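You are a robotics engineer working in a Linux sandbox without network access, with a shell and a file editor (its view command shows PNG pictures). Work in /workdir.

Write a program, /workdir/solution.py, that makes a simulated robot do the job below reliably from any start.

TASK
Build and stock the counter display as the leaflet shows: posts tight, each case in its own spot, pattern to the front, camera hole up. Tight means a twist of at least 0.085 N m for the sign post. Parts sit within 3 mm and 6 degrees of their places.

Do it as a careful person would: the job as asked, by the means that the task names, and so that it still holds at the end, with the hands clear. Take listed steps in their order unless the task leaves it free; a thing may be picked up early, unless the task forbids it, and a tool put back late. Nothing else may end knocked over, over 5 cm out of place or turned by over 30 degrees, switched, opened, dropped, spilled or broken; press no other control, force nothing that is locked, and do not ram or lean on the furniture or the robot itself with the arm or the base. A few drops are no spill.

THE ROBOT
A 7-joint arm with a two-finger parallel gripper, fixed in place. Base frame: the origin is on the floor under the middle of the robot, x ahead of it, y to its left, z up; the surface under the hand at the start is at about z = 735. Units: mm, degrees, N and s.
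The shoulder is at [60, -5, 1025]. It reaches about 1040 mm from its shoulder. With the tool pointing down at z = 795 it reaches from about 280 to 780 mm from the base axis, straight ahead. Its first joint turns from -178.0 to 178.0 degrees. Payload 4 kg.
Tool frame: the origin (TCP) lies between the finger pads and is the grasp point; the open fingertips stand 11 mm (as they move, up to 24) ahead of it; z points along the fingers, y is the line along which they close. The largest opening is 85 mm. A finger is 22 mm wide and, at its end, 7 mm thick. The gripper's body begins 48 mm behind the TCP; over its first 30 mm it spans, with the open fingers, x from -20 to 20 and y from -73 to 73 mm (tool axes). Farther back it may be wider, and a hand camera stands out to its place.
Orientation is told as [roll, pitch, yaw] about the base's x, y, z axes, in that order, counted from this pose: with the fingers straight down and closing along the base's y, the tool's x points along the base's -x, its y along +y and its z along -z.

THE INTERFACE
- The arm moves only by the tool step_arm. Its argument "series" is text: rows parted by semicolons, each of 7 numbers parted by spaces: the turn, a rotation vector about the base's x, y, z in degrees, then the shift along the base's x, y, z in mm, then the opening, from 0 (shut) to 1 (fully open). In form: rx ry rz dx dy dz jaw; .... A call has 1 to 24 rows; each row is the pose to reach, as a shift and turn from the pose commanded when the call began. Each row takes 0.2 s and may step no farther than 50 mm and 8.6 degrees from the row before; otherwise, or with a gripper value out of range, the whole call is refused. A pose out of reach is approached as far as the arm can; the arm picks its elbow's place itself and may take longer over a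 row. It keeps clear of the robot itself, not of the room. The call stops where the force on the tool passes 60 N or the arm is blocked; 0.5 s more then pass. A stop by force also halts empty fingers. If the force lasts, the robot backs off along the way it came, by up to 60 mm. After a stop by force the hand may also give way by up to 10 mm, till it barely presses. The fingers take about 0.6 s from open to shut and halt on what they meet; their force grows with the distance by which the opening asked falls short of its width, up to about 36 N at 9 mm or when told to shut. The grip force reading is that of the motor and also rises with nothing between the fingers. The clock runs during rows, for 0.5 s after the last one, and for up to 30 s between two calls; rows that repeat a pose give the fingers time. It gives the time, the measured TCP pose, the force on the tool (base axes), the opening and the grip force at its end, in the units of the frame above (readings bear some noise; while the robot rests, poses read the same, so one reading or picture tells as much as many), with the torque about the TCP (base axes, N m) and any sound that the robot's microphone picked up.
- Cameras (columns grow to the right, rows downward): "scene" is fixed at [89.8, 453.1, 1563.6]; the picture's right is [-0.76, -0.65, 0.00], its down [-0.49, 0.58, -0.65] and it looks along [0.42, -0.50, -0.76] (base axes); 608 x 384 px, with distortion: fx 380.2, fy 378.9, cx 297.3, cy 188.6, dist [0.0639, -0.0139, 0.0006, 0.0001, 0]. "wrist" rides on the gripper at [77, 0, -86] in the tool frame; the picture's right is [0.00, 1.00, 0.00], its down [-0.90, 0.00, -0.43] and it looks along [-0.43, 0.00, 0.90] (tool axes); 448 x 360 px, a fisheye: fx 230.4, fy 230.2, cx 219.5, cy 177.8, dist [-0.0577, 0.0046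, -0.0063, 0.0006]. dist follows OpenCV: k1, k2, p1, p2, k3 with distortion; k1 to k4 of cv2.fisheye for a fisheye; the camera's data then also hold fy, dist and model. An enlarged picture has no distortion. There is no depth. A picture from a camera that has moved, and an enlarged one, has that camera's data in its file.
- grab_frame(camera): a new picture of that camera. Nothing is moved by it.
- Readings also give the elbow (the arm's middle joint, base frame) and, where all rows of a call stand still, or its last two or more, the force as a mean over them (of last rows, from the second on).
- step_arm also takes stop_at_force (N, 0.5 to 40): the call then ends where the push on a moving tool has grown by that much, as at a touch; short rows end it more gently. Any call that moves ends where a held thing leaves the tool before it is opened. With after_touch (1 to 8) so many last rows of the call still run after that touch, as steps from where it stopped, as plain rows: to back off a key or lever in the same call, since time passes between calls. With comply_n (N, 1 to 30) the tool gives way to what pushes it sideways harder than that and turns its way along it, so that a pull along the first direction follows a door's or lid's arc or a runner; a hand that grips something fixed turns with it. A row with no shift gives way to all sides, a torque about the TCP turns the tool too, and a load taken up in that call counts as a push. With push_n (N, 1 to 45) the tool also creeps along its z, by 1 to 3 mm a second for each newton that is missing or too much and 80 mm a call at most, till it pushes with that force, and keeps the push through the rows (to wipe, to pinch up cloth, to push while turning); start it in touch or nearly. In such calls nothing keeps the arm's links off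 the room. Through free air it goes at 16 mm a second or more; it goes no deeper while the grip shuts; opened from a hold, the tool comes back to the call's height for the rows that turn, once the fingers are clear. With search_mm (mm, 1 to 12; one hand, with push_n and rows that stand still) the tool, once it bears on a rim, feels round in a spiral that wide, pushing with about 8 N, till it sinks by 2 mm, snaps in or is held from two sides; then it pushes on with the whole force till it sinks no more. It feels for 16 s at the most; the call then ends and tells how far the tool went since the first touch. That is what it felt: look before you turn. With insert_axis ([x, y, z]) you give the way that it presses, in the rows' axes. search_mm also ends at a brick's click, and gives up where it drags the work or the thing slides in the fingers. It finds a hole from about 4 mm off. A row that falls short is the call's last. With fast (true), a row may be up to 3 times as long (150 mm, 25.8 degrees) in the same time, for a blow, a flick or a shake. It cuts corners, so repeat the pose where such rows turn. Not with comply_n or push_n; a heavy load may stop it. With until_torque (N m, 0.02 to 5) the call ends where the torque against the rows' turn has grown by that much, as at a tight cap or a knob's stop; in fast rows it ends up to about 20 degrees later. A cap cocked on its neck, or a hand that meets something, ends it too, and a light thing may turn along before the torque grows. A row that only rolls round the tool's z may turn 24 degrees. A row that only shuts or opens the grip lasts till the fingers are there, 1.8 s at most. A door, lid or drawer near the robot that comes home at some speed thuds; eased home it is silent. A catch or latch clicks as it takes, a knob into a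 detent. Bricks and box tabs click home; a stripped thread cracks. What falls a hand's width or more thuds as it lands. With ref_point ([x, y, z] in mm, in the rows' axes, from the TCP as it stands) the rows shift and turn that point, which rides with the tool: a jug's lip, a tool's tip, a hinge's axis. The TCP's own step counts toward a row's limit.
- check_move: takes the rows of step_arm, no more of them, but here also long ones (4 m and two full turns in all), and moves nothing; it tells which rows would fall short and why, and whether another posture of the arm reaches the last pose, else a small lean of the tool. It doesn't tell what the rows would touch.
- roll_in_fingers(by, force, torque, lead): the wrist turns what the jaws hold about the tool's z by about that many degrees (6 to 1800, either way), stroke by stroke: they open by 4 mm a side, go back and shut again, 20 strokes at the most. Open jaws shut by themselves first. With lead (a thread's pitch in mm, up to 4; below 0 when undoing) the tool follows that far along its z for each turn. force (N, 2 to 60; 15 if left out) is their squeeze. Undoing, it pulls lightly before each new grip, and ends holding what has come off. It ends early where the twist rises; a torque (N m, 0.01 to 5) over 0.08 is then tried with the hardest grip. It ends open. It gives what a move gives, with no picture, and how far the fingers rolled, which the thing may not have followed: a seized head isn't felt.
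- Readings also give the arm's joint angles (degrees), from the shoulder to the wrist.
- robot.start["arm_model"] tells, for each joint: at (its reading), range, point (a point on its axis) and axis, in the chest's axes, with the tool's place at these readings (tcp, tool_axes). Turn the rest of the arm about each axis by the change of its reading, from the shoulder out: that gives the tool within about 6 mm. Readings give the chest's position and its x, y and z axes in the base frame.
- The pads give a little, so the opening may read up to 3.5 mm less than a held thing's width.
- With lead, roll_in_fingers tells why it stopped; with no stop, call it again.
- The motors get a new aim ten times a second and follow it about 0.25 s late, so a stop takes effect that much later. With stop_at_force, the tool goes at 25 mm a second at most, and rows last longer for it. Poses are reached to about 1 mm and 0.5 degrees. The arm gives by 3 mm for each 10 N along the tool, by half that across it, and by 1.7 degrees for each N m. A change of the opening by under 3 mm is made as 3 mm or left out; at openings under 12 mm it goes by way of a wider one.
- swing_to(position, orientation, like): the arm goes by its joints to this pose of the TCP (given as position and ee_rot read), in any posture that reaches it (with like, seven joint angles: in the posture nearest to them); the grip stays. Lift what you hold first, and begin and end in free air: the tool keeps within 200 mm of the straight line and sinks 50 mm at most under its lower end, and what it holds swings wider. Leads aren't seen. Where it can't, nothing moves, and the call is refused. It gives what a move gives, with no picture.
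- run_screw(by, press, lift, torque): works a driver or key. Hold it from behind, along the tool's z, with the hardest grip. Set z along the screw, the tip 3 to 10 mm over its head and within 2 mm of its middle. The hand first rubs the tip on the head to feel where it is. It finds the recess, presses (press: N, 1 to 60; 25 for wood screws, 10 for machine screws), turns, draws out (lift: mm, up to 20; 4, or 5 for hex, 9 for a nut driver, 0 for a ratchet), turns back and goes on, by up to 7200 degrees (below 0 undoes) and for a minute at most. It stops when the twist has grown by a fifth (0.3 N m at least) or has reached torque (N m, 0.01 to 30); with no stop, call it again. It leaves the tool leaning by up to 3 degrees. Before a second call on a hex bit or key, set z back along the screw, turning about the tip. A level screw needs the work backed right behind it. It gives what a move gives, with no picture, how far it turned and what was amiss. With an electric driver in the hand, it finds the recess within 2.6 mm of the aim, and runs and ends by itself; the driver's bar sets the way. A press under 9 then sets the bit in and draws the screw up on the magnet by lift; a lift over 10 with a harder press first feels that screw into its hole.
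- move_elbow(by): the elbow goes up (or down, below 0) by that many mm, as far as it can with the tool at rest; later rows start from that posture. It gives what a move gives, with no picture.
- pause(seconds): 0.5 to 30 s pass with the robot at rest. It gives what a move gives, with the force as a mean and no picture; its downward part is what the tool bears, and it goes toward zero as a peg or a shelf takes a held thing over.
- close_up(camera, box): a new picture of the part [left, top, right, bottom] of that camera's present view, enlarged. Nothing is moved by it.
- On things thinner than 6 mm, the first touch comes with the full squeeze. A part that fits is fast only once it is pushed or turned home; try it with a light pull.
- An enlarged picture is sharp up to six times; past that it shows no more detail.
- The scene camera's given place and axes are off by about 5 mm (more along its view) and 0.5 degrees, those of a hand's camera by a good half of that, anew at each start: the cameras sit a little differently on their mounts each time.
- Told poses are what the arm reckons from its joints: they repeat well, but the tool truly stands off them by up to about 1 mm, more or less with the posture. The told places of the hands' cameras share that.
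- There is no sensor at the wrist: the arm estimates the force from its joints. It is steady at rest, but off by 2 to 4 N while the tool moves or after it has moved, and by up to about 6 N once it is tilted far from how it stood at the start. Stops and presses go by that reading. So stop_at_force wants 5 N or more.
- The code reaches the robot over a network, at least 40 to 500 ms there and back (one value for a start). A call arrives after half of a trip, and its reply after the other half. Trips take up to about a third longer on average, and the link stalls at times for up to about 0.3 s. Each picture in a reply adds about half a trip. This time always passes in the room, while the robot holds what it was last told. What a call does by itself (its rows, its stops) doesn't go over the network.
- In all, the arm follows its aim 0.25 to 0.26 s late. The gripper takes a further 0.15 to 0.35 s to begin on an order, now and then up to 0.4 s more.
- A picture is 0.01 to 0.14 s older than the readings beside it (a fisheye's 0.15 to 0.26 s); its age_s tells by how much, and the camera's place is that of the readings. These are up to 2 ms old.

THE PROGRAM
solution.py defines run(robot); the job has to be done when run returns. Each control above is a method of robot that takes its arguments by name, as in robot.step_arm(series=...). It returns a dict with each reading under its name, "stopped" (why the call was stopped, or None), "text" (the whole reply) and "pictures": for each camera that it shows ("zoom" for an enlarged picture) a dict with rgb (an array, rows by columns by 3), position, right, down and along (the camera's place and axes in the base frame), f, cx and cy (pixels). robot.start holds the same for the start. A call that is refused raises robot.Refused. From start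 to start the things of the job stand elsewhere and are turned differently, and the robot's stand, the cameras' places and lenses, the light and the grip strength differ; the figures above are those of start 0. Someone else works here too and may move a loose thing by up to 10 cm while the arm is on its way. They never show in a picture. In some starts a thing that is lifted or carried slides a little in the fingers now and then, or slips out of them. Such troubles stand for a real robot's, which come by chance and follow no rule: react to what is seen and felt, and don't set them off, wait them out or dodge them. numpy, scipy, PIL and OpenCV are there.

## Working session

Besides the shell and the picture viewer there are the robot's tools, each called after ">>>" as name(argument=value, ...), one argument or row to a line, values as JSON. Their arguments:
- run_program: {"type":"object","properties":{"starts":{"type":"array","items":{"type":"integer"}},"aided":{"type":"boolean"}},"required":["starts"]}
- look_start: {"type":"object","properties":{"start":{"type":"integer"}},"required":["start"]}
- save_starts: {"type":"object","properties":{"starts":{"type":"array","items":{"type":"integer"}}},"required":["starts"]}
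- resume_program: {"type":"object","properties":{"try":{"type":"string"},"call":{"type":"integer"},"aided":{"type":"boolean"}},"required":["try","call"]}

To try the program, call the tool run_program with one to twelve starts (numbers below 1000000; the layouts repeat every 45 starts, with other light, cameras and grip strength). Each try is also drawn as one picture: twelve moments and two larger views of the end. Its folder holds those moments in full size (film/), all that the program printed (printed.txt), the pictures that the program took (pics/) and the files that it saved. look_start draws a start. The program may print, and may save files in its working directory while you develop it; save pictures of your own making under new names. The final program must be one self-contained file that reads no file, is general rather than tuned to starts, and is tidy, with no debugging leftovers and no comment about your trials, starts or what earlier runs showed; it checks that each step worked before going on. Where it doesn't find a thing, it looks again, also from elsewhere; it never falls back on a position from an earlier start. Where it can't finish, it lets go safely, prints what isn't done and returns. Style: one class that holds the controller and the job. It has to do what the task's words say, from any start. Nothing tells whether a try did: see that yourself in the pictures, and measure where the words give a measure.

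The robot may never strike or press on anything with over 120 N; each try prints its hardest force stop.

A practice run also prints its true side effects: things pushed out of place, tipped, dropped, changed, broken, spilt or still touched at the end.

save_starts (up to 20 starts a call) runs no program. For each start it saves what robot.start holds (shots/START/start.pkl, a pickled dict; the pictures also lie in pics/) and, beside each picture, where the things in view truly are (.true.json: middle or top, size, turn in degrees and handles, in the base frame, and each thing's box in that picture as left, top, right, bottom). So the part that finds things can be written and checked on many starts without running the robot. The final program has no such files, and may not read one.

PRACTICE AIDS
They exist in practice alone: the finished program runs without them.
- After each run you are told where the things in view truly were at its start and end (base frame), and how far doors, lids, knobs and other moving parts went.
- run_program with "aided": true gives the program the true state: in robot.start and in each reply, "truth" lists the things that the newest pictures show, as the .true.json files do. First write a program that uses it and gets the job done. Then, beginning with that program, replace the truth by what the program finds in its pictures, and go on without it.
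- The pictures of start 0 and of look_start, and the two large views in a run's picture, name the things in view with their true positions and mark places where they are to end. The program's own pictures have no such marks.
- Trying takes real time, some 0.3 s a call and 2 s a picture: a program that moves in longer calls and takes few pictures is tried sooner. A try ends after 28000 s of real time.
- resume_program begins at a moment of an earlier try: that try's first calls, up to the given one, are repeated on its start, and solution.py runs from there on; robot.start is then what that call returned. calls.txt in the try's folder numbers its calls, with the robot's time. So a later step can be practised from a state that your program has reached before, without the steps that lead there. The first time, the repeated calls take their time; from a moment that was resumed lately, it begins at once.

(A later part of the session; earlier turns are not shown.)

```bash
cd /workdir/dev/src; cat f_3act.py f_4job.py harness.py main_all.py; cat ../mk.sh ../lg.sh ../sub.py ../off.py
```

```text
    # ------------------------------------------------------------ taking and setting down

    def candidates(self, step):
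        """The known parts that would do for a step."""
        taken = [other.part for other in self.steps if other is not step]
        return [part for part in self.parts if part.kind == step.kind and part.colour == step.colour
                and not any(part is other for other in taken)]

    def choose(self, step):
        """The part that is easiest to take for a step; it is searched for if none is known."""
        if not self.survey(lambda: bool(self.candidates(step))):
            raise RuntimeError('the part was not found')
        own = [part for part in self.candidates(step) if part is step.part]
        return min(own or self.candidates(step), key=lambda part: self.best_grip(step, part).cost
                   + 0.01 * norm((part.pose - self.seat(step))[:2, 3]))

    def close_up_of(self, part):
        return self.close_view(apply(part.pose, part.shape.corners), 16)

    def look_round(self, part):
        """Brings a part's stand and the loose parts near it up to date. Tells whether the part is still known."""
        view = self.wide_view()
        if part.carrier is not None and not self.measure(part.carrier, [view], *STAND_SPREADS, whole=True, least=0.55):
            raise RuntimeError(f'the {part.carrier.kind} was not seen')
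        self.find_loose(view, part.pose[:3, 3], 160)
        return any(part is other for other in self.parts)

    def clear_above(self, tool, least=0.0):
        """The pose raised by at least so much, and farther if the wide open hand needs it."""
        tools = pose(np.outer(np.arange(least, 330, 10), UP)) @ tool
        return tools[np.argmax(clearance(tools, hand_boxes(FULL_OPENING), self.obstacles()) > 8)]

    def fetch(self, step):
        """Takes the part for a step and lifts it clear. A loose part is measured from two sides first."""
        for _ in range(4):
            part = self.choose(step)
            plan, views = self.best_grip(step, part), []
            above = self.clear_above(plan.tool @ pose(-(HANDLING[part.kind].depth + 55) * UP))
            if part.carrier is None:
                self.travel(self.vantage(apply(part.pose, part.shape.face[2] * UP), 190, [above], subject=part))
                views.append(self.close_up_of(part))
            self.travel(above)
            if not self.look_round(part):
                continue
            if self.measure(part, [self.close_up_of(part), *views], SPREADS[part.kind], least=0.7):
                self.settle(part)
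                expected, plan = plan.tool, self.best_grip(step, part)
                if norm((expected - plan.tool)[:3, 3]) < 30 and norm(turn_of(plan.tool @ inv(expected))) < 20:
                    return self.take(part, plan)
            elif part.carrier is None:
                self.forget(part)
        raise RuntimeError('the part was not seen from close by')

    def take(self, part, plan):
        rule = HANDLING[part.kind]
        self.set_jaws(plan.width + 13)
        above = raised(plan.tool, rule.depth + 6)
        self.move(raised(above, max(8.0, (self.tool - above)[2, 3] - 30)))
        self.trim(above)
        if self.sink(plan.tool, 3.0, 8) > 1.5:
            raise RuntimeError('the fingers met something')
        self.set_jaws(plan.width - rule.squeeze)
        if not plan.width - 4.5 < self.reading['grip_width'] < plan.width + 3:
            raise RuntimeError('the fingers did not close on the part')
        self.held, self.width, part.carrier = part, plan.width, None
        miss = inv(self.tool) @ part.pose @ plan.hold
        self.grip = pose(miss[:3, 3] * (1, 0, 1), turn_of(miss) * (0, 1, 0)) @ inv(plan.hold)
        self.move(raised(self.tool, 30), 3.0)

    def look_at_hand(self, step):
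        """Measures the display and, in the same pictures, how the part sits in the fingers."""
        part = self.held
        part.pose = self.tool @ self.grip
        near = np.vstack([apply(part.pose, part.shape.corners), apply(self.seat(step), ring(35, 0))])
        views = [self.close_view(near), self.wide_view()]
        rule = HANDLING[part.kind]
        pads = self.tool @ pose((fingertip(self.width) - rule.depth / 2) * UP)
        spreads = [(x, 0.3, z, rule.wobble, pitch, rule.wobble) for x, z, pitch in ((1, 2.5, 0.1), (2, 5, 3), (5, 10, 8))]
        if not self.measure(part, views[:1], *spreads, frame=pads, least=0.7):
            raise RuntimeError('the part was not seen in the hand')
        self.grip = inv(self.tool) @ part.pose
        self.look_at_display(views[::-1], step.on)

    def look_at_display(self, views, carriers=()):
        self.shift(self.plinth, levelled(self.plinth.pose, self.deck) @ inv(self.plinth.pose))
        if not self.measure(self.plinth, views, *STAND_SPREADS, whole=True):
            raise RuntimeError('the plinth was not seen')
        for on in carriers:
            if on.kind != 'post':
                self.measure(on.part, views, (0.4, 0.4, 0.01, 0.01, 0.01, 0.5), search=False)

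    def line_up(self, step):
        """Brings the held part to a little above its seat, and measures it there."""
        for _ in range(4):
            placing = self.best_placing(step, self.held, inv(self.grip), self.width)[1]
            self.travel(raised(self.seat(step) @ placing.enter @ inv(self.grip), 12))
            self.look_at_hand(step)
            goal = raised(self.seat(step) @ placing.enter, 12)
            if np.abs(apply(self.held.pose, self.held.shape.corners) - apply(goal, self.held.shape.corners)).max() < 4:
                return placing
        raise RuntimeError('the part would not line up')

    def set_down(self, step):
        """Lowers the held part into its seat, a little to one side or another if it catches, and lets go."""
        for nudge in NUDGES:
            placing = self.line_up(step)
            seat, hold = self.seat(step) @ pose((*nudge, 0)), inv(self.grip)
            self.trim(raised(seat @ placing.enter @ hold, 2.5))
            left = self.sink(seat @ placing.end @ hold, 1.2, 6)
            if left < 2.5 + THREAD * (step.kind == 'post'):
                break
            self.move(raised(seat @ placing.enter @ hold, 4), 2.0)
        else:
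            raise RuntimeError('the part did not go in')
        part = step.part = self.held
        self.let_go()
        part.pose, part.carrier = self.seat(step), self.plinth
        if step.kind != 'post':
            self.withdraw()

    def screw(self, step):
        """Lines the hand up with a post that stands on its stud, and turns the post until it is tight."""
        middle = apply(step.part.pose, (SHOULDER - HANDLING['post'].depth + 4 + fingertip(self.width)) * UP)
        tool = tool_pose((*middle, 0, 0, self.here()[5]))
        if norm(self.tool[:3, 3] - middle) > 8:
            self.travel(raised(tool, 70))
            self.set_jaws(30)
        self.trim(tool)
        for _ in range(6):
            stop = self.command('roll_in_fingers', by=720, force=60, torque=TIGHT, lead=PITCH)
            step.turned += abs(self.reading['fingers rolled'])
            if stop and 'torque asked' not in stop:
                break
            if stop and (step.turned > 1000 or abs(self.reading['fingers rolled']) < 15):
                self.opening = self.reading['grip_width']
                return self.withdraw()
        raise RuntimeError('the post did not get tight')

    def let_go(self):
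        self.held.pose = self.tool @ self.grip
        self.set_jaws(self.width + LET_GO)
        self.held = None

    def withdraw(self):
        """Rises until the hand is free, and opens it wide."""
        self.move(raised(self.tool, 22), 3.0)
        self.move(self.clear_above(self.tool, 25))
        self.set_jaws(FULL_OPENING)

    def inspect(self, step):
        """Looks whether a step's part sits in its seat."""
        part = step.part
        self.look_at_display([self.wide_view()])
        seated = (1, 1, 0.4, SPREADS[part.kind][3] if part.kind in ('case', 'card') else 0.05, 0.05, 0.7)
        seen = self.measure(part, [self.close_up_of(part)], seated, np.multiply(SPREADS[part.kind], 1.5))
        feet = part.shape.corners[part.shape.corners[:, 2] < 1]
        off = apply(inv(self.seat(step)) @ part.pose, feet) - feet
        if seen and np.abs(off[:, :2]).max() < 2.7 and off[:, 2].max() < 3.3:
            return
        if step.kind != 'post':
            part.carrier = None
        raise RuntimeError('the part does not sit right')

    def straighten(self, step):
        """A case tips forward in its holder. Rocking it back sets its foot to the front wall, and it stays upright."""
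        case, seat = step.part, self.seat(step)
        if apply(inv(self.plinth.pose @ step.seat) @ case.pose, case.shape.face[2] / 2 * UP)[1] > -2.2:
            return
        opening, height = 36.0, case.shape.face[2] - 10
        tools = np.array([[seat @ pose((0, face - 11, height + fingertip(opening)), yaw * UP) @ DOWN
                           for yaw in (90, 270)] for face in (-23, 8)])
        costs = sum(self.difficulty(pair, opening, case) for pair in tools)
        costs += 0.01 * np.abs(self.posture(tools[0])[0][:, 6] - self.reading['joint angles'][6])
        free, pushed = tools[:, costs.argmin()]
        self.set_jaws(opening)
        self.travel(raised(free, 25))
        self.trim(free)
        self.move(pushed, 2.5)
        self.move(free, 2.0)
        case.pose = seat @ pose((0, -0.8, 0), (1, 0, 0))
        self.withdraw()
        self.inspect(step)

    # ------------------------------------------------------------ the whole job

    def recover(self, trouble):
        """Gets the hand free after something has gone wrong, and finds out what has moved."""
        if self.held is not None and self.reading['grip_width'] < self.width - 4.5:
            self.forget(self.held)
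            self.held = None
        if self.held is None:
            self.set_jaws(self.reading['grip_width'] + LET_GO)
            self.withdraw()
        else:
            self.move(raised(self.tool, 15), 3.0)
        for stand in (self.plinth, self.tray, self.rack):
            if stand is not None and (stand.kind in trouble or stand is self.plinth and 'tight' in trouble):
                self.find_again(stand)

    def install(self, step):
        """Does one step of the leaflet, starting over where it goes wrong. Tells whether it is done."""
        for _ in range(4):
            try:
                if step.part is None or step.part.carrier is not self.plinth:
                    if self.held is None:
                        self.fetch(step)
                    self.set_down(step)
                if step.kind == 'post':
                    self.screw(step)
                self.inspect(step)
                if step.kind == 'case':
                    self.straighten(step)
                return True
            except RuntimeError as trouble:
                print(f'{step.kind}: {trouble}')
                with suppress(RuntimeError):
                    self.recover(str(trouble))
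        return False


# ================================================================ development harness
import os, pickle, time, json, traceback
np.set_printoptions(precision=2, suppress=True, linewidth=200)


class Counted:
    def __init__(self, robot, n=0):
        self._r, self.n, self.start, self.Refused = robot, n, robot.start, robot.Refused
        self.truth = robot.start.get('truth')

    def __getattr__(self, name):
        def call(**k):
            self.n += 1
            try: r = getattr(self._r, name)(**k)
            except self.Refused as e:
                self.n -= 1; print('   refused', name, e, {a: b for a, b in k.items() if a != 'series'}); raise
            with open('moves.txt', 'a') as f: say(self.n, name, r.get('clock'), r.get('position'), r.get('ee_rot'), r.get('contact_force'), r.get('grip_width'), r.get('joint angles'), (k.get('series') or '').split(';')[-1], len((k.get('series') or '').split(';')), file=f)
            if name == 'roll_in_fingers': print('   [%d] rolled' % self.n, r.get('fingers rolled'), r.get('grip_force'))
            if r.get('truth'): self.truth = r['truth']
            if r.get('stopped'): print('   [%d] %s stopped: %s' % (self.n, name, r['stopped']), r.get('position'), r.get('contact_force'))
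            if 'left the' in (r.get('stopped') or ''): NOTES.append('[%d] LEFT' % self.n)
            if 'sound' in r.get('text', ''): print('   [%d]' % self.n, [l for l in r['text'].split('\n') if 'sound' in l])
            return r
        return call


def six(T):
    return np.r_[T[:3, 3], turn_of(T)]


def overlay(self, view, members, change, name):
    im = cv2.resize(np.clip(view.image, 0, 255).astype(np.uint8)[:, :, ::-1], None, fx=2, fy=2, interpolation=cv2.INTER_CUBIC)
    P, T, _ = self.outline(view, members, change)
    if len(P) > 3:
        off, _, trust, gates = nearest_edges(view, P, T, 0.5, None)
        for u, ok in zip(project(view, P), (trust > 0) & (np.abs(off) < 0.8 * gates)):
            cv2.circle(im, tuple(int(round(((a + .5) * 2 - .5) * 16)) for a in u), 14, (0, 255, 0) if ok else (0, 0, 255), -1, cv2.LINE_AA, 4)
    os.makedirs('ov', exist_ok=True)
    cv2.imwrite('ov/' + name + '.jpg', im)


class Dev(DisplayBuilder):
    draw = True
    nfit = 0

    def fit(self, views, members, spread, frame=None, search=True):
        f = members[0].pose if frame is None else frame
        change, share = super().fit(views, members, spread, frame, search)
        self.nfit += 1
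        n = getattr(self.robot, 'n', 0)
        print('   [%d] fit#%d %s%s %.2f d=%s -> %s' % (n, self.nfit, members[0].kind, '+' * (len(members) > 1), share, six(inv(f) @ change @ f), six(change @ members[0].pose)))
        if self.draw:
            os.makedirs('fits', exist_ok=True)
            index = lambda q: next((i for i, p in enumerate(self.parts) if p is q), None)
            strip = lambda p: dict(kind=p.kind, colour=p.colour, pose=p.pose.copy())
            pickle.dump(dict(parts=[strip(p) for p in self.parts if not any(p is m for m in members)], members=[strip(m) for m in members], keep_out=self.keep_out, spread=spread, frame=f, search=search, change=change, share=share, held=members[0] is self.held,
                             views=[{a: b for a, b in v.__dict__.items() if a not in ('image', 'maps')} for v in views]), open('fits/%03d_%d_%s.pkl' % (n, self.nfit, members[0].kind), 'wb'))
            for k, v in enumerate(views): overlay(self, v, members, change, '%03d_%d_%s%d' % (n, self.nfit, members[0].kind, k))
        return change, share

    def as_view(self, picture):
        v = super().as_view(picture); v.call = getattr(self.robot, 'n', 0)
        return v

    def look_at_hand(self, step):
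        before = self.grip
        super().look_at_hand(step)
        d = six(self.grip @ inv(before)); d[:3] = (inv(before) @ np.r_[0, 0, 0, 1] - inv(self.grip) @ np.r_[0, 0, 0, 1])[:3]
        if norm(d[:3]) > 3 or norm(d[3:]) > 3: note(self, 'slid %s' % d.round(1))

    def take(self, part, plan):
        print('  take', part.kind, part.colour, 'hold', coordinates(plan.hold, 0), 'cost %.1f' % plan.cost, 'tool', coordinates(plan.tool, 0), 'j', self.posture(plan.tool))
        super().take(part, plan)
        print('  taken width', self.reading['grip_width'], 'force', self.reading['contact_force'], self.reading['joint angles'])

    def line_up(self, step):
        p = super().line_up(step)
        print('  lined up', step.kind, 'end', six(p.end), 'grip', coordinates(inv(self.grip), 0), self.reading['joint angles'])
        return p

    def inspect(self, step):
        try: super().inspect(step)
        finally: print('  inspected', step.kind, six(inv(self.seat(step)) @ step.part.pose), 'on plinth', six(inv(self.plinth.pose) @ step.part.pose))

    def sink(self, goal, pace, force):
        left = super().sink(goal, pace, force)
        if left > 2.5 + 6 * (self.held is not None and self.held.kind == 'post'): note(self, 'caught %.0f' % left)
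        print('  sank, left %.1f' % left, 'F', self.reading['contact_force'])
        return left

    def let_go(self):
        print('  let go at', six(inv(self.plinth.pose) @ self.tool @ self.grip), 'F', self.reading['contact_force'])
        super().let_go()

    def save(self):
        d = {k: v for k, v in self.__dict__.items() if k != 'robot'}
        d['reading'] = {k: v for k, v in d['reading'].items() if k != 'pictures'}
        os.makedirs('st', exist_ok=True)
        pickle.dump(d, open('st/%d.pkl' % self.robot.n, 'wb'))
        print('== saved at call', self.robot.n, 'clock', self.reading['clock'], 'real %.0f' % (time.time() - T0), flush=True)

    @classmethod
    def restore(cls, robot, path):
        self = cls.__new__(cls)
        self.__dict__.update(pickle.load(open(path, 'rb')))
        self.robot = robot
        for p in self.parts: p.shape = SHAPES[p.kind]
        for old, new in zip(self.steps, leaflet()): old.seat = new.seat; old.turned = getattr(old, 'turned', 0)
        return self


NOTES = []


def note(b, text):
    NOTES.append('[%d] %s' % (b.robot.n, text)); print('  NOTE', text)


T0 = time.time()
import builtins
say = builtins.print


def print(*a, **k):
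    with open('log.txt', 'a') as f: say(*a, file=f)
    if len(a) == 1 and isinstance(a[0], str) and a[0].split(':')[0] in HANDLING: NOTES.append(a[0][:70])
def run(robot):
    b = Dev(Counted(robot)); b.draw = False
    b.start_up(); print('mount', six(b.mount_error), 'plinth', six(b.plinth.pose))
    ok = b.survey(b.complete); b.save(); b.draw = True
    P = inv(b.plinth.pose)
    print(ok, b.robot.n, ' '.join('%s%s(%d,%d,%d|%.2f)' % (p.kind[:3], (p.colour or ' ')[0] * (p.kind == 'case'), *(P @ p.pose)[:3, 3], p.share) for p in b.parts))
    bad = []
    for k, step in enumerate(b.steps):
        print('=== step', k, step.kind, step.colour)
        if any(on.part is None for on in step.on): bad.append(k); continue
        try:
            if not b.install(step): bad.append(k)
        except Exception as e:
            say('step', k, step.kind, 'crashed at call', b.robot.n, repr(e)); print(traceback.format_exc()); b.save(); return
        b.save()
        if NOTES: say(k, step.kind, *NOTES); NOTES.clear()
        if b.held is not None: say('still holding at step', k); break
    say('not done:', bad)
#!/bin/sh
# usage: mk.sh main.py  -> solution.py
cd /workdir/dev/src
cat a_geom.py b_shapes.py c_vision.py d_job.py e_class.py f_*.py harness.py > ../lib.py 2>/dev/null
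[ -n "$1" ] && cat ../lib.py $1 > /workdir/solution.py
python -c "import ast;ast.parse(open('/workdir/solution.py').read())"
#!/bin/sh
# usage: lg.sh run [grep -v pattern]
sed 's/np.float64//; s/; the commanded pose.*got//; s/the force on the tool changed by as much as was asked/FORCE/; s/  */ /g; s/ j (array.*//' /workdir/runs/$1/log.txt | cut -c1-190 | grep -v "^ File\|^ [a-z~^]*[.(=]\|^ *~\|^Traceback\|saved at\|^$" | grep -v "${2:-XXXX}"
def sub(p, *pairs):
    p = '/workdir/dev/src/' + p
    s=open(p).read()
    for a,b in zip(pairs[::2],pairs[1::2]):
        assert s.count(a)==1,(p,a,s.count(a))
        s=s.replace(a,b)
    open(p,'w').write(s)

def cut(p, start, end, new):
    p='/workdir/dev/src/'+p; s=open(p).read(); i=s.index(start); j=s.index(end,i) if end else len(s)
    open(p,'w').write(s[:i]+new+s[j:])
import sys, json, glob, pickle, os
sys.path.insert(0, '/workdir/dev')
import lib
from lib import *
import builtins
print = builtins.print
lib.print = builtins.print
class NoRobot:
    n = 0
def load(path):
    b = Dev.restore(NoRobot(), path); b.draw = False
    return b
def pic(path):
    d = json.load(open(path.replace('.png', '.json')))
    d['rgb'] = cv2.imread(path)[:, :, ::-1]
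    return d
def view_of(b, path, width=85.0, wide=None):
    d = pic(path)
    v = b.as_view(d)
    if wide: tool = b.as_view(pic(wide)).told @ inv(b.mount)
    else: tool = v.told @ inv(b.mount)
    v.tool = tool
    v.hand = moved(tool, hand_boxes(width))
    return v
def draw(b, v, members, change=np.eye(4), scale=2):
    im = cv2.resize(np.clip(v.image, 0, 255).astype(np.uint8)[:, :, ::-1], None, fx=scale, fy=scale, interpolation=cv2.INTER_CUBIC)
    P, T, _ = b.outline(v, members, change)
    off, _, trust, gates = nearest_edges(v, P, T, 0.5, None)
    for u, ok in zip(project(v, P), (trust > 0) & (np.abs(off) < 0.8 * gates)):
        cv2.circle(im, tuple(int(round(((a + .5) * scale - .5) * 16)) for a in u), 14, (0, 255, 0) if ok else (0, 0, 255), -1, cv2.LINE_AA, 4)
    return im
def pic_of(run, call):
    d = '/workdir/runs/' + run
    looks = [int(l.split()[0]) for l in open(d + '/calls.txt') if 'close_up' in l or 'grab_frame' in l]
    files = sorted((f for f in glob.glob(d + '/pics/*.png') if not os.path.basename(f).startswith('000')), key=lambda f: int(os.path.basename(f).split('_')[0]))
    return files[looks.index(call)]
def quiet():
    lib.print = lambda *a, **k: None
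def load_fit(path):
    """-> builder, views, members, record"""
    d = pickle.load(open(path, 'rb')); run = path.split('/')[-3]
    b = DisplayBuilder.__new__(DisplayBuilder); b.keep_out = d['keep_out']
    members = [b.new_part(p['kind'], p['colour'], p['pose']) for p in d['members']]
    b.parts = [b.new_part(p['kind'], p['colour'], p['pose']) for p in d['parts']] + members
    views = []
    for v in d['views']:
        v = SimpleNamespace(**v, maps={})
        v.image = cv2.GaussianBlur(np.asarray(cv2.imread(pic_of(run, v.call))[:, :, ::-1], np.float32), (0, 0), 0.7); views.append(v)
    return b, views, members, d
def last_state(run, upto=1e9):
    fs = [f for f in glob.glob(f'/workdir/runs/{run}/st/*.pkl') if int(os.path.basename(f)[:-4]) <= upto]
    return load(max(fs, key=lambda f: int(os.path.basename(f)[:-4])))
```

>>> run_program(
  starts=[1,2,3,4],
)

```text
start 1: the program ran to its end; ended at 1481 s after 660 calls; force stops 0; side effects: show header is still touched; picture: runs/026_start1/film.png
truly, at the start (base frame, mm): display plinth middle [371.0, 379.0, 756.0], turned -45.0 degrees; white riser middle [510.0, 52.0, 774.0], turned -52.0 degrees; white riser middle [397.0, 69.0, 774.0], turned 0.0 degrees; display shelf middle [260.0, 270.0, 749.0], turned -45.0 degrees; header sign middle [627.0, 133.0, 782.0], turned 45.0 degrees; yellow price card middle [493.0, 162.0, 770.0], turned -45.0 degrees; red offer card middle [529.0, 197.0, 770.0], turned -45.0 degrees; purple case holder middle [90.0, 425.0, 754.0], turned 125.0 degrees; teal wave phone case middle [92.0, 630.0, 822.0], turned -45.0 degrees; purple case holder middle [117.0, 465.0, 754.0], turned -45.0 degrees; orange dotted phone case middle [-15.0, 525.0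, 822.0], turned -45.0 degrees; purple case holder middle [153.0, 501.0, 754.0], turned -45.0 degrees; yellow star phone case middle [128.0, 665.0, 822.0], turned -45.0 degrees; purple case holder middle [188.0, 536.0, 754.0], turned -45.0 degrees; white heart phone case middle [21.0, 560.0, 822.0], turned -45.0 degrees; purple case holder middle [224.0, 571.0, 754.0], turned -45.0 degrees
truly, at the end (base frame, mm): display plinth middle [372.0, 381.0, 756.0], turned -45.0 degrees; white riser middle [499.0, 295.0, 792.0], turned -45.0 degrees; white riser middle [285.0, 506.0, 792.0], turned 135.0 degrees; display shelf middle [392.0, 401.0, 827.0], turned 135.0 degrees; header sign middle [418.0, 431.0, 1063.0], turned 136.0 degrees; yellow price card middle [493.0, 162.0, 770.0], turned -45.0 degrees; red offer card middle [529.0, 197.0, 770.0], turned -45.0 degrees; purple case holder middle [351.0, 360.0, 772.0], turned -45.0 degrees; teal wave phone case middle [92.0, 630.0, 822.0], turned -45.0 degrees; purple case holder middle [422.0, 289.0, 772.0], turned -45.0 degrees; orange dotted phone case middle [-15.0, 525.0, 822.0], turned -45.0 degrees; purple case holder middle [280.0, 430.0, 772.0], turned 135.0 degrees; yellow star phone case middle [128.0, 665.0, 822.0], turned -45.0 degrees; purple case holder middle [464.0, 331.0, 842.0], turned -45.0 degrees; white heart phone case middle [21.0, 560.0, 822.0], turned -45.0 degrees; purple case holder middle [321.0, 471.0, 842.0], turned 135.0 degrees
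5 holder [204] slid [-1.3  0.7  5.5  0.3  1.4 -0. ]
6 holder holder: the part does not sit right
7 holder [298] slid [-2.1  0.5  4.1 -0.2  0.  -0.1]
8 holder [331] slid [-1.5  0.7  6.3  0.2  1.7  0. ] [341] caught 3
9 holder holder: the fingers did not close on the part
11 sign [466] caught 21 [473] caught 21 [482] caught 21 [489] caught 21 [496] caught 21 [504] caught 22 sign: the part did not go in [515] caught 21 [522] caught 21 [531] caught 22 [538] caught 21 [545] caught 21 [553] caught 21 sign: the part did not go in [561] caught 21 [569] caught 21 [579] caught 22 [588] caught 21 [595] caught 21 [606] caught 21 sign: the part did not go in [614] caught 21 [623] caught 21 [634] caught 21 [641] caught 21 [649] caught 21 [658] caught 21 sign: the part did not go in
still holding at step 11
not done: [11]

start 2: the program ran to its end; ended at 2417 s after 1063 calls; force stops 0; side effects: show blue is still touched; picture: runs/026_start2/film.png
truly, at the start (base frame, mm): display plinth middle [438.0, 375.0, 756.0], turned -45.0 degrees; white riser middle [457.0, 125.0, 774.0], turned -25.0 degrees; white riser middle [547.0, 16.0, 774.0], turned -38.0 degrees; display shelf middle [329.0, 265.0, 749.0], turned -45.0 degrees; header sign middle [697.0, 131.0, 782.0], turned 45.0 degrees; yellow price card middle [562.0, 159.0, 770.0], turned -45.0 degrees; red offer card middle [598.0, 194.0, 770.0], turned -45.0 degrees; purple case holder middle [148.0, 424.0, 754.0], turned -45.0 degrees; teal wave phone case middle [158.0, 624.0, 822.0], turned -45.0 degrees; purple case holder middle [184.0, 460.0, 754.0], turned -45.0 degrees; orange dotted phone case middle [51.0, 518.0, 822.0], turned -45.0 degrees; purple case holder middle [219.0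, 495.0, 754.0], turned -45.0 degrees; yellow star phone case middle [193.0, 660.0, 822.0], turned -45.0 degrees; purple case holder middle [255.0, 530.0, 754.0], turned -45.0 degrees; white heart phone case middle [87.0, 553.0, 822.0], turned -45.0 degrees; purple case holder middle [349.0, 652.0, 753.0], turned -99.0 degrees
truly, at the end (base frame, mm): display plinth middle [439.0, 376.0, 756.0], turned -45.0 degrees; white riser middle [566.0, 290.0, 792.0], turned -45.0 degrees; display shelf middle [459.0, 396.0, 827.0], turned 135.0 degrees; header sign middle [489.0, 426.0, 1019.0], turned 135.0 degrees; yellow price card middle [562.0, 159.0, 770.0], turned -45.0 degrees; red offer card middle [598.0, 194.0, 770.0], turned -45.0 degrees; purple case holder middle [531.0, 326.0, 842.0], turned -45.0 degrees; teal wave phone case middle [388.0, 467.0, 912.0], turned -44.0 degrees; purple case holder middle [459.0, 396.0, 842.0], turned 136.0 degrees; orange dotted phone case middle [459.0, 396.0, 912.0], turned -44.0 degrees; purple case holder middle [418.0, 355.0, 772.0], turned 135.0 degrees; yellow star phone case middle [531.0, 326.0, 912.0], turned -44.0 degrees; purple case holder middle [347.0, 425.0, 772.0], turned 135.0 degrees; white heart phone case middle [347.0, 425.0, 842.0], turned -45.0 degrees; purple case holder middle [388.0, 467.0, 842.0], turned 136.0 degrees; blue flower phone case middle [413.0, 348.0, 878.0], turned -45.0 degrees
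3 riser [141] slid [ 0.1  0.  -4.  -0.2  0.  -0. ]
4 shelf [168] LEFT shelf: a move was stopped: stopped in row 10: the held thing left the  [190] caught 5 shelf: the fingers met something [218] LEFT shelf: the way was stopped: stopped in row 6: the held thing left the 
6 holder holder: the part does not sit right
8 holder [410] caught 7
12 case [556] caught 19 [564] caught 18 [575] caught 18 [582] caught 18 [593] caught 17 [601] caught 12 case: the part did not go in
13 case case: the part does not sit right [675] caught 32 case: the fingers met something [694] caught 32 case: the fingers met something [713] caught 32 case: the fingers met something
14 case [735] slid [-4.9  0.2 -3.4 -0.   1.4  0.7] [741] caught 16
16 case [815] caught 16 [824] caught 15 [835] caught 19 [839] slid [-1.2 -0.1 -4.2  0.6 -3.2  0.1] [847] caught 13 [855] caught 13 [866] caught 13 case: the part did not go in [877] caught 14 [884] caught 13 [891] caught 13 [900] caught 17 [911] caught 17 case: the part does not sit right [964] caught 3 [972] caught 3 case: the part does not sit right [1018] caught 4 [1025] caught 14 [1034] caught 13 [1043] caught 13 [1051] caught 13 [1061] caught 13 case: the part did not go in
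still holding at step 16
not done: [13, 16]

start 3: the program ran to its end; ended at 2105 s after 1026 calls; force stops 0; side effects: none; picture: runs/026_start3/film.png
truly, at the start (base frame, mm): display plinth middle [483.0, -170.0, 756.0], turned -90.0 degrees; white riser middle [320.0, -399.0, 774.0], turned -5.0 degrees; white riser middle [362.0, -522.0, 774.0], turned 4.0 degrees; display shelf middle [315.0, -177.0, 749.0], turned -89.0 degrees; header sign middle [491.0, -525.0, 782.0], turned 0.0 degrees; yellow price card middle [417.0, -410.0, 770.0], turned -90.0 degrees; red offer card middle [467.0, -410.0, 770.0], turned -90.0 degrees; purple case holder middle [314.0, 71.0, 754.0], turned -90.0 degrees; teal wave phone case middle [463.0, 205.0, 822.0], turned -90.0 degrees; purple case holder middle [364.0, 70.0, 754.0], turned -90.0 degrees; orange dotted phone case middle [313.0, 206.0, 822.0], turned -90.0 degrees; purple case holder middle [414.0, 70.0, 754.0], turned -90.0 degrees; yellow star phone case middle [513.0, 204.0, 822.0], turned -90.0 degrees; purple case holder middle [464.0, 70.0, 754.0], turned -90.0 degrees; white heart phone case middle [363.0, 205.0, 822.0], turned -90.0 degrees; purple case holder middle [687.0, -45.0, 748.0], turned -151.0 degrees
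truly, at the end (base frame, mm): display plinth middle [484.0, -171.0, 756.0], turned -90.0 degrees; white riser middle [512.0, -21.0, 792.0], turned -90.0 degrees; display shelf middle [512.0, -171.0, 827.0], turned 90.0 degrees; header sign middle [554.0, -171.0, 1019.0], turned 90.0 degrees; yellow price card middle [415.0, -96.0, 772.0], turned -90.0 degrees; red offer card middle [414.0, -246.0, 772.0], turned -90.0 degrees; purple case holder middle [453.0, -271.0, 772.0], turned 90.0 degrees; teal wave phone case middle [508.0, -70.0, 912.0], turned -91.0 degrees; purple case holder middle [454.0, -170.0, 772.0], turned -90.0 degrees; orange dotted phone case middle [507.0, -170.0, 912.0], turned -90.0 degrees; purple case holder middle [454.0, -71.0, 772.0], turned 90.0 degrees; yellow star phone case middle [512.0, -271.0, 912.0], turned -90.0 degrees; purple case holder middle [512.0, -271.0, 842.0], turned -90.0 degrees; white heart phone case middle [454.0, -71.0, 842.0], turned -90.0 degrees; purple case holder middle [512.0, -70.0, 842.0], turned -91.0 degrees; blue flower phone case middle [453.0, -171.0, 842.0], turned -90.0 degrees
7 holder [266] slid [-2.2  0.6  5.5  0.2  1.8 -0. ]
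8 holder [304] slid [-1.   0.7  4.2  0.4  2.6 -0.1]
10 holder [375] slid [-0.9  0.8  3.9  0.2  2.4  0.2]
12 case [435] caught 18 [442] caught 18 [450] caught 18 [458] caught 18 [466] caught 19 [475] caught 18 case: the part did not go in [484] caught 18 [494] caught 18 [501] caught 18 [509] caught 18 [517] caught 18 [526] caught 18 case: the part did not go in [534] caught 18 [542] caught 18 [550] caught 18 [557] caught 18 [564] caught 19 [576] caught 19 case: the part did not go in [585] caught 19
13 case [624] caught 10 case: the part does not sit right [665] caught 19 case: the fingers met something case: the part was not seen from close by [734] caught 31 case: the fingers met something
15 case [784] slid [-0.2  0.2  3.6  0.  -0.  -0.6]
16 case [836] caught 17 [847] caught 4 [857] caught 4 [865] caught 19 [873] caught 18 [884] caught 14 case: the part did not go in [892] caught 14
17 case [944] caught 15
not done: [13]

start 4: the program ran to its end; ended at 1575 s after 759 calls; force stops 0; side effects: show header is still touched; picture: runs/026_start4/film.png
truly, at the start (base frame, mm): display plinth middle [444.0, 317.0, 756.0], turned -33.0 degrees; white riser middle [566.0, -40.0, 774.0], turned 56.0 degrees; white riser middle [483.0, -26.0, 774.0], turned 63.0 degrees; display shelf middle [329.0, 194.0, 749.0], turned -45.0 degrees; header sign middle [697.0, 60.0, 782.0], turned 45.0 degrees; yellow price card middle [562.0, 88.0, 770.0], turned -45.0 degrees; red offer card middle [598.0, 124.0, 770.0], turned -45.0 degrees; purple case holder middle [148.0, 354.0, 754.0], turned -45.0 degrees; teal wave phone case middle [158.0, 553.0, 822.0], turned -45.0 degrees; purple case holder middle [184.0, 389.0, 754.0], turned -45.0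 degrees; orange dotted phone case middle [51.0, 447.0, 822.0], turned -45.0 degrees; purple case holder middle [219.0, 424.0, 754.0], turned -45.0 degrees; yellow star phone case middle [193.0, 589.0, 822.0], turned -45.0 degrees; purple case holder middle [255.0, 460.0, 754.0], turned -45.0 degrees; white heart phone case middle [87.0, 483.0, 822.0], turned -45.0 degrees; purple case holder middle [290.0, 495.0, 754.0], turned -45.0 degrees
truly, at the end (base frame, mm): display plinth middle [444.0, 319.0, 756.0], turned -33.0 degrees; white riser middle [585.0, 262.0, 792.0], turned -33.0 degrees; white riser middle [332.0, 423.0, 792.0], turned -33.0 degrees; display shelf middle [458.0, 342.0, 827.0], turned 147.0 degrees; header sign middle [478.0, 380.0, 1062.0], turned 148.0 degrees; yellow price card middle [562.0, 88.0, 770.0], turned -45.0 degrees; red offer card middle [598.0, 124.0, 770.0], turned -45.0 degrees; purple case holder middle [512.0, 239.0, 772.0], turned -33.0 degrees; teal wave phone case middle [158.0, 553.0, 822.0], turned -45.0 degrees; purple case holder middle [428.0, 293.0, 772.0], turned 148.0 degrees; orange dotted phone case middle [51.0, 447.0, 822.0], turned -45.0 degrees; purple case holder middle [543.0, 289.0, 842.0], turned -32.0 degrees; yellow star phone case middle [193.0, 589.0, 822.0], turned -45.0 degrees; purple case holder middle [343.0, 347.0, 772.0], turned -33.0 degrees; white heart phone case middle [87.0, 483.0, 822.0], turned -45.0 degrees; purple case holder middle [459.0, 342.0, 842.0], turned 148.0 degrees
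7 holder [275] slid [-3.   0.4  3.8  0.1  1.2 -0.1] [282] caught 10 [293] caught 10 [301] caught 10 [308] caught 10 [317] caught 3 [324] caught 10 holder: the part did not go in [336] caught 3 [344] caught 10 [351] caught 10 [360] caught 10 [371] caught 3 [378] caught 10 holder: the part did not go in [388] caught 10 [396] caught 10 [404] caught 10 [412] caught 10 [419] caught 3
11 sign [549] caught 21 [556] caught 22 [564] caught 22 [573] caught 22 [582] caught 22 [590] caught 22 sign: the part did not go in [598] caught 22 [608] caught 22 [619] caught 21 [627] caught 22 [638] caught 22 [649] caught 22 sign: the part did not go in [658] caught 22 [665] caught 22 [669] slid [-0.1  0.1 -5.1  0.1  0.   0.1] [677] caught 22 [684] caught 22 [692] caught 20 [700] caught 22 sign: the part did not go in [711] caught 22 [719] caught 22 [728] caught 22 [736] caught 22 [745] caught 21 [752] caught 21 sign: the part did not go in
still holding at step 11
not done: [11]
```

```bash
cd /workdir; dev/lg.sh 026_start1 | sed -n '/=== step 11/,$p' | head -70; ls runs/026_start1/ov | sed -n '/^4[56]/p'
```

```text
=== step 11 sign purple
 [448] fit#222 tray+ 0.93 d=[-1.38 -0.91 0.78 0.01 0.04 0. ] -> [584.34 175.21 756.48 0.02 0.05 -45.21]
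 [449] fit#223 sign 0.94 d=[ 0.14 0.54 -0. -0.04 0. 0.02] -> [ 626.89 132.14 756.42 -0.04 0.11 -135.19]
 take sign purple hold [ 0. 0. 52.41 0. -0. 0. ] cost 0.2 tool [ 626.94 132.08 808.83 0.07 0.06 -135.19]
 sank, left -0.6 F [0.0, 0.1, 0.0]
 taken width 4.8 force [-0.8, -0.3, -2.1] [13.8, 47.8, 1.7, 72.5, -1.7, 59.9, 33.2]
 [462] fit#224 sign 0.97 d=[-0.03 0.25 -0.24 0.12 0. -0.03] -> [ 419.81 431.25 1031.26 -0.09 -0.17 -44.17]
 [462] fit#225 plinth+ 0.85 d=[ 0.06 -0.87 0.85 -0.05 0.01 0.27] -> [371.06 380.03 759.19 -0.04 0.02 -44.5 ]
 lined up sign end [0. 0. 0.4 0. 0. 0. ] grip [ 0.41 -0.27 51.64 0.12 -0.11 -0.03] [40.8, 37.9, -23.2, 48.3, 14.3, 95.9, 77.8]
 [466] step_arm stopped: stopped in row 9: FORCE [418.9, 430.7, 1067.5] [-0.4, 0.0, 1.2]
 NOTE caught 21
 sank, left 21.3 F [-0.4, 0.0, 1.2]
 [470] fit#226 sign 0.93 d=[-0.19 0.18 -0.05 0.03 -0. -0.08] -> [ 419.53 431.09 1030.91 -0.2 0.2 -43.98]
 [470] fit#227 plinth+ 0.85 d=[ 0.22 0.29 1.05 -0.05 0.01 -0.02] -> [371.41 380.08 759.39 -0.04 0.03 -44.51]
 lined up sign end [0. 0. 0.4 0. 0. 0. ] grip [ 0.22 -0.46 51.59 0.15 -0.11 -0.12] [40.6, 38.0, -23.3, 48.2, 14.2, 96.0, 78.1]
 [473] step_arm stopped: stopped in row 9: FORCE [418.7, 430.1, 1067.4] [-1.4, 0.2, 0.4]
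 NOTE caught 21
 sank, left 21.1 F [-1.4, 0.2, 0.4]
 [477] fit#228 sign 0.96 d=[-0.14 0.28 -0.14 0.08 -0.01 0. ] -> [ 418.7 431.34 1030.94 -0.28 0.23 -43.99]
 [477] fit#229 plinth+ 0.86 d=[ 0.03 0.29 0.83 -0.05 0.01 0.03] -> [371.64 380.26 759.17 -0.04 0.03 -44.48]
 lined up sign end [0. 0. 0.4 0. 0. 0. ] grip [ 0.07 -0.76 51.45 0.24 -0.1 -0.11] [40.7, 38.0, -23.4, 48.3, 14.2, 96.0, 78.0]
 [482] step_arm stopped: stopped in row 9: FORCE [419.1, 431.4, 1067.4] [0.2, 0.3, 0.9]
 NOTE caught 21
 sank, left 21.4 F [0.2, 0.3, 0.9]
 [486] fit#230 sign 0.98 d=[ 0.25 -0.17 -0.21 -0.06 0. -0.01] -> [ 419.8 431.29 1030.26 0.21 -0.08 -43.97]
 [486] fit#231 plinth+ 0.84 d=[-0.12 -0.22 1.05 -0.05 0.01 0.02] -> [371.4 380.19 759.39 -0.04 0.03 -44.46]
 lined up sign end [0. 0. 0.4 0. 0. 0. ] grip [ 0.33 -0.58 51.24 0.18 -0.1 -0.12] [40.4, 37.6, -23.5, 49.1, 14.3, 95.1, 77.9]
 [489] step_arm stopped: stopped in row 9: FORCE [417.9, 429.8, 1067.4] [-0.7, 0.4, 0.7]
 NOTE caught 21
 sank, left 21.4 F [-0.7, 0.4, 0.7]
 [493] fit#232 sign 0.97 d=[ 0.06 -0.01 0.42 -0.01 0. 0.02] -> [ 418.83 431.3 1030.14 0.04 -0.01 -43.99]
 [493] fit#233 plinth+ 0.85 d=[-0.12 -0.24 0.71 -0.04 0.01 -0.02] -> [371.15 380.11 759.05 -0.03 0.03 -44.49]
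 lined up sign end [0. 0. 0.4 0. 0. 0. ] grip [ 0.39 -0.56 51.66 0.16 -0.11 -0.11] [40.5, 37.7, -23.5, 49.0, 14.3, 95.3, 77.8]
 [496] step_arm stopped: stopped in row 9: FORCE [420.1, 429.7, 1066.9] [0.4, 0.9, 1.2]
 NOTE caught 21
 sank, left 20.8 F [0.4, 0.9, 1.2]
 [500] fit#234 sign 0.97 d=[-0.07 0.36 -0.36 0.06 -0. 0.06] -> [ 419.46 430.82 1030.4 -0.06 -0.08 -44.16]
 [500] fit#235 plinth+ 0.85 d=[ 0.09 0.41 0.81 -0.04 0.01 -0.01] -> [371.5 380.34 759.15 -0.04 0.02 -44.49]
 lined up sign end [0. 0. 0.4 0. 0. 0. ] grip [ 0.32 -0.93 51.3 0.23 -0.1 -0.04] [40.5, 37.6, -23.5, 49.1, 14.4, 95.3, 77.7]
 [504] step_arm stopped: stopped in row 9: FORCE [418.1, 431.2, 1067.5] [-0.2, 0.2, -0.4]
 NOTE caught 22
 sank, left 21.7 F [-0.2, 0.2, -0.4]
sign: the part did not go in
 [509] fit#236 sign 0.97 d=[-0.09 -0.13 0.29 -0.06 0. 0.01] -> [ 419. 431.36 1029.71 0.03 -0.01 -44.16]
 [509] fit#237 plinth+ 0.85 d=[ 0.24 -0.03 0.76 -0.04 0.01 -0.01] -> [371.65 380.15 759.1 -0.04 0.03 -44.51]
 lined up sign end [0. 0. 0.4 0. 0. 0. ] grip [ 0.24 -0.79 51.59 0.17 -0.1 -0.03] [40.5, 37.6, -23.6, 49.2, 14.3, 95.2, 77.6]
 [515] step_arm stopped: stopped in row 9: FORCE [419.4, 430.8, 1067.3] [0.4, 0.2, 0.3]
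 NOTE caught 21
 sank, left 21.3 F [0.4, 0.2, 0.3]
 [519] fit#238 sign 0.95 d=[ 0.03 -0. 0.28 0.02 -0. -0.03] -> [ 419.17 431.47 1030.23 0.02 -0. -44.14]
 [519] fit#239 plinth+ 0.85 d=[-0.32 0.04 0.8 -0.04 0.01 0.01] -> [371.45 380.4 759.14 -0.03 0.02 -44.49]
 lined up sign end [0. 0. 0.4 0. 0. 0. ] grip [ 0.27 -0.79 51.87 0.18 -0.1 -0.06] [40.5, 37.7, -23.6, 49.0, 14.4, 95.4, 77.7]
 [522] step_arm stopped: stopped in row 10: FORCE [419.2, 430.5, 1067.4] [-0.3, 1.3, -0.1]
 NOTE caught 21
 sank, left 21.0 F [-0.3, 1.3, -0.1]
 [526] fit#240 sign 0.94 d=[ 0.02 -0.15 -0.46 -0.03 -0. 0.01] -> [ 418.14 431. 1030.28 -0.41 -0.05 -44.15]
 [526] fit#241 plinth+ 0.85 d=[ 0.05 -0.38 0.57 -0.04 0.01 -0.01] -> [371.22 380.09 758.9 -0.03 0.03 -44.51]
 lined up sign end [0. 0. 0.4 0. 0. 0. ] grip [ 0.28 -0.63 51.42 0.15 -0.1 -0.05] [40.8, 38.0, -23.5, 48.4, 14.6, 96.1, 77.6]
 [531] step_arm stopped: stopped in row 9: FORCE [419.2, 430.7, 1067.3] [0.7, 0.5, 0.3]
 NOTE caught 22
 sank, left 21.6 F [0.7, 0.5, 0.3]
 [535] fit#242 sign 0.93 d=[-0.21 -0.06 0.2 0.01 -0. -0.01] -> [ 419.36 431.02 1029.68 -0.45 0.4 -44.14]
 [535] fit#243 plinth+ 0.83 d=[ 0.02 0.11 0.79 -0.03 0.01 0.02] -> [371.32 380.16 759.13 -0.03 0.03 -44.49]
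 lined up sign end [0. 0. 0.4 0. 0. 0. ] grip [ 0.07 -0.57 51.62 0.16 -0.1 -0.06] [40.5, 38.4, -23.7, 47.8, 14.3, 96.5, 77.9]
 [538] step_arm stopped: stopped in row 9: FORCE [417.8, 430.1, 1067.6] [-1.5, -0.3, 1.9]
 NOTE caught 21
 sank, left 21.5 F [-1.5, -0.3, 1.9]
 [542] fit#244 sign 0.96 d=[ 0.1 -0.14 0.07 -0.07 0. -0.02] -> [ 419.03 431.39 1030.41 0.1 -0.04 -44.12]
 [542] fit#245 plinth+ 0.85 d=[ 0.03 0.05 0.81 -0.04 0.02 0.02] -> [371.37 380.18 759.15 -0.03 0.03 -44.47]
 lined up sign end [0. 0. 0.4 0. 0. 0. ] grip [ 0.17 -0.41 51.69 0.09 -0.1 -0.08] [40.4, 37.7, -23.7, 48.9, 14.5, 95.4, 77.6]
462_224_sign0.jpg
462_225_plinth0.jpg
462_225_plinth1.jpg
```

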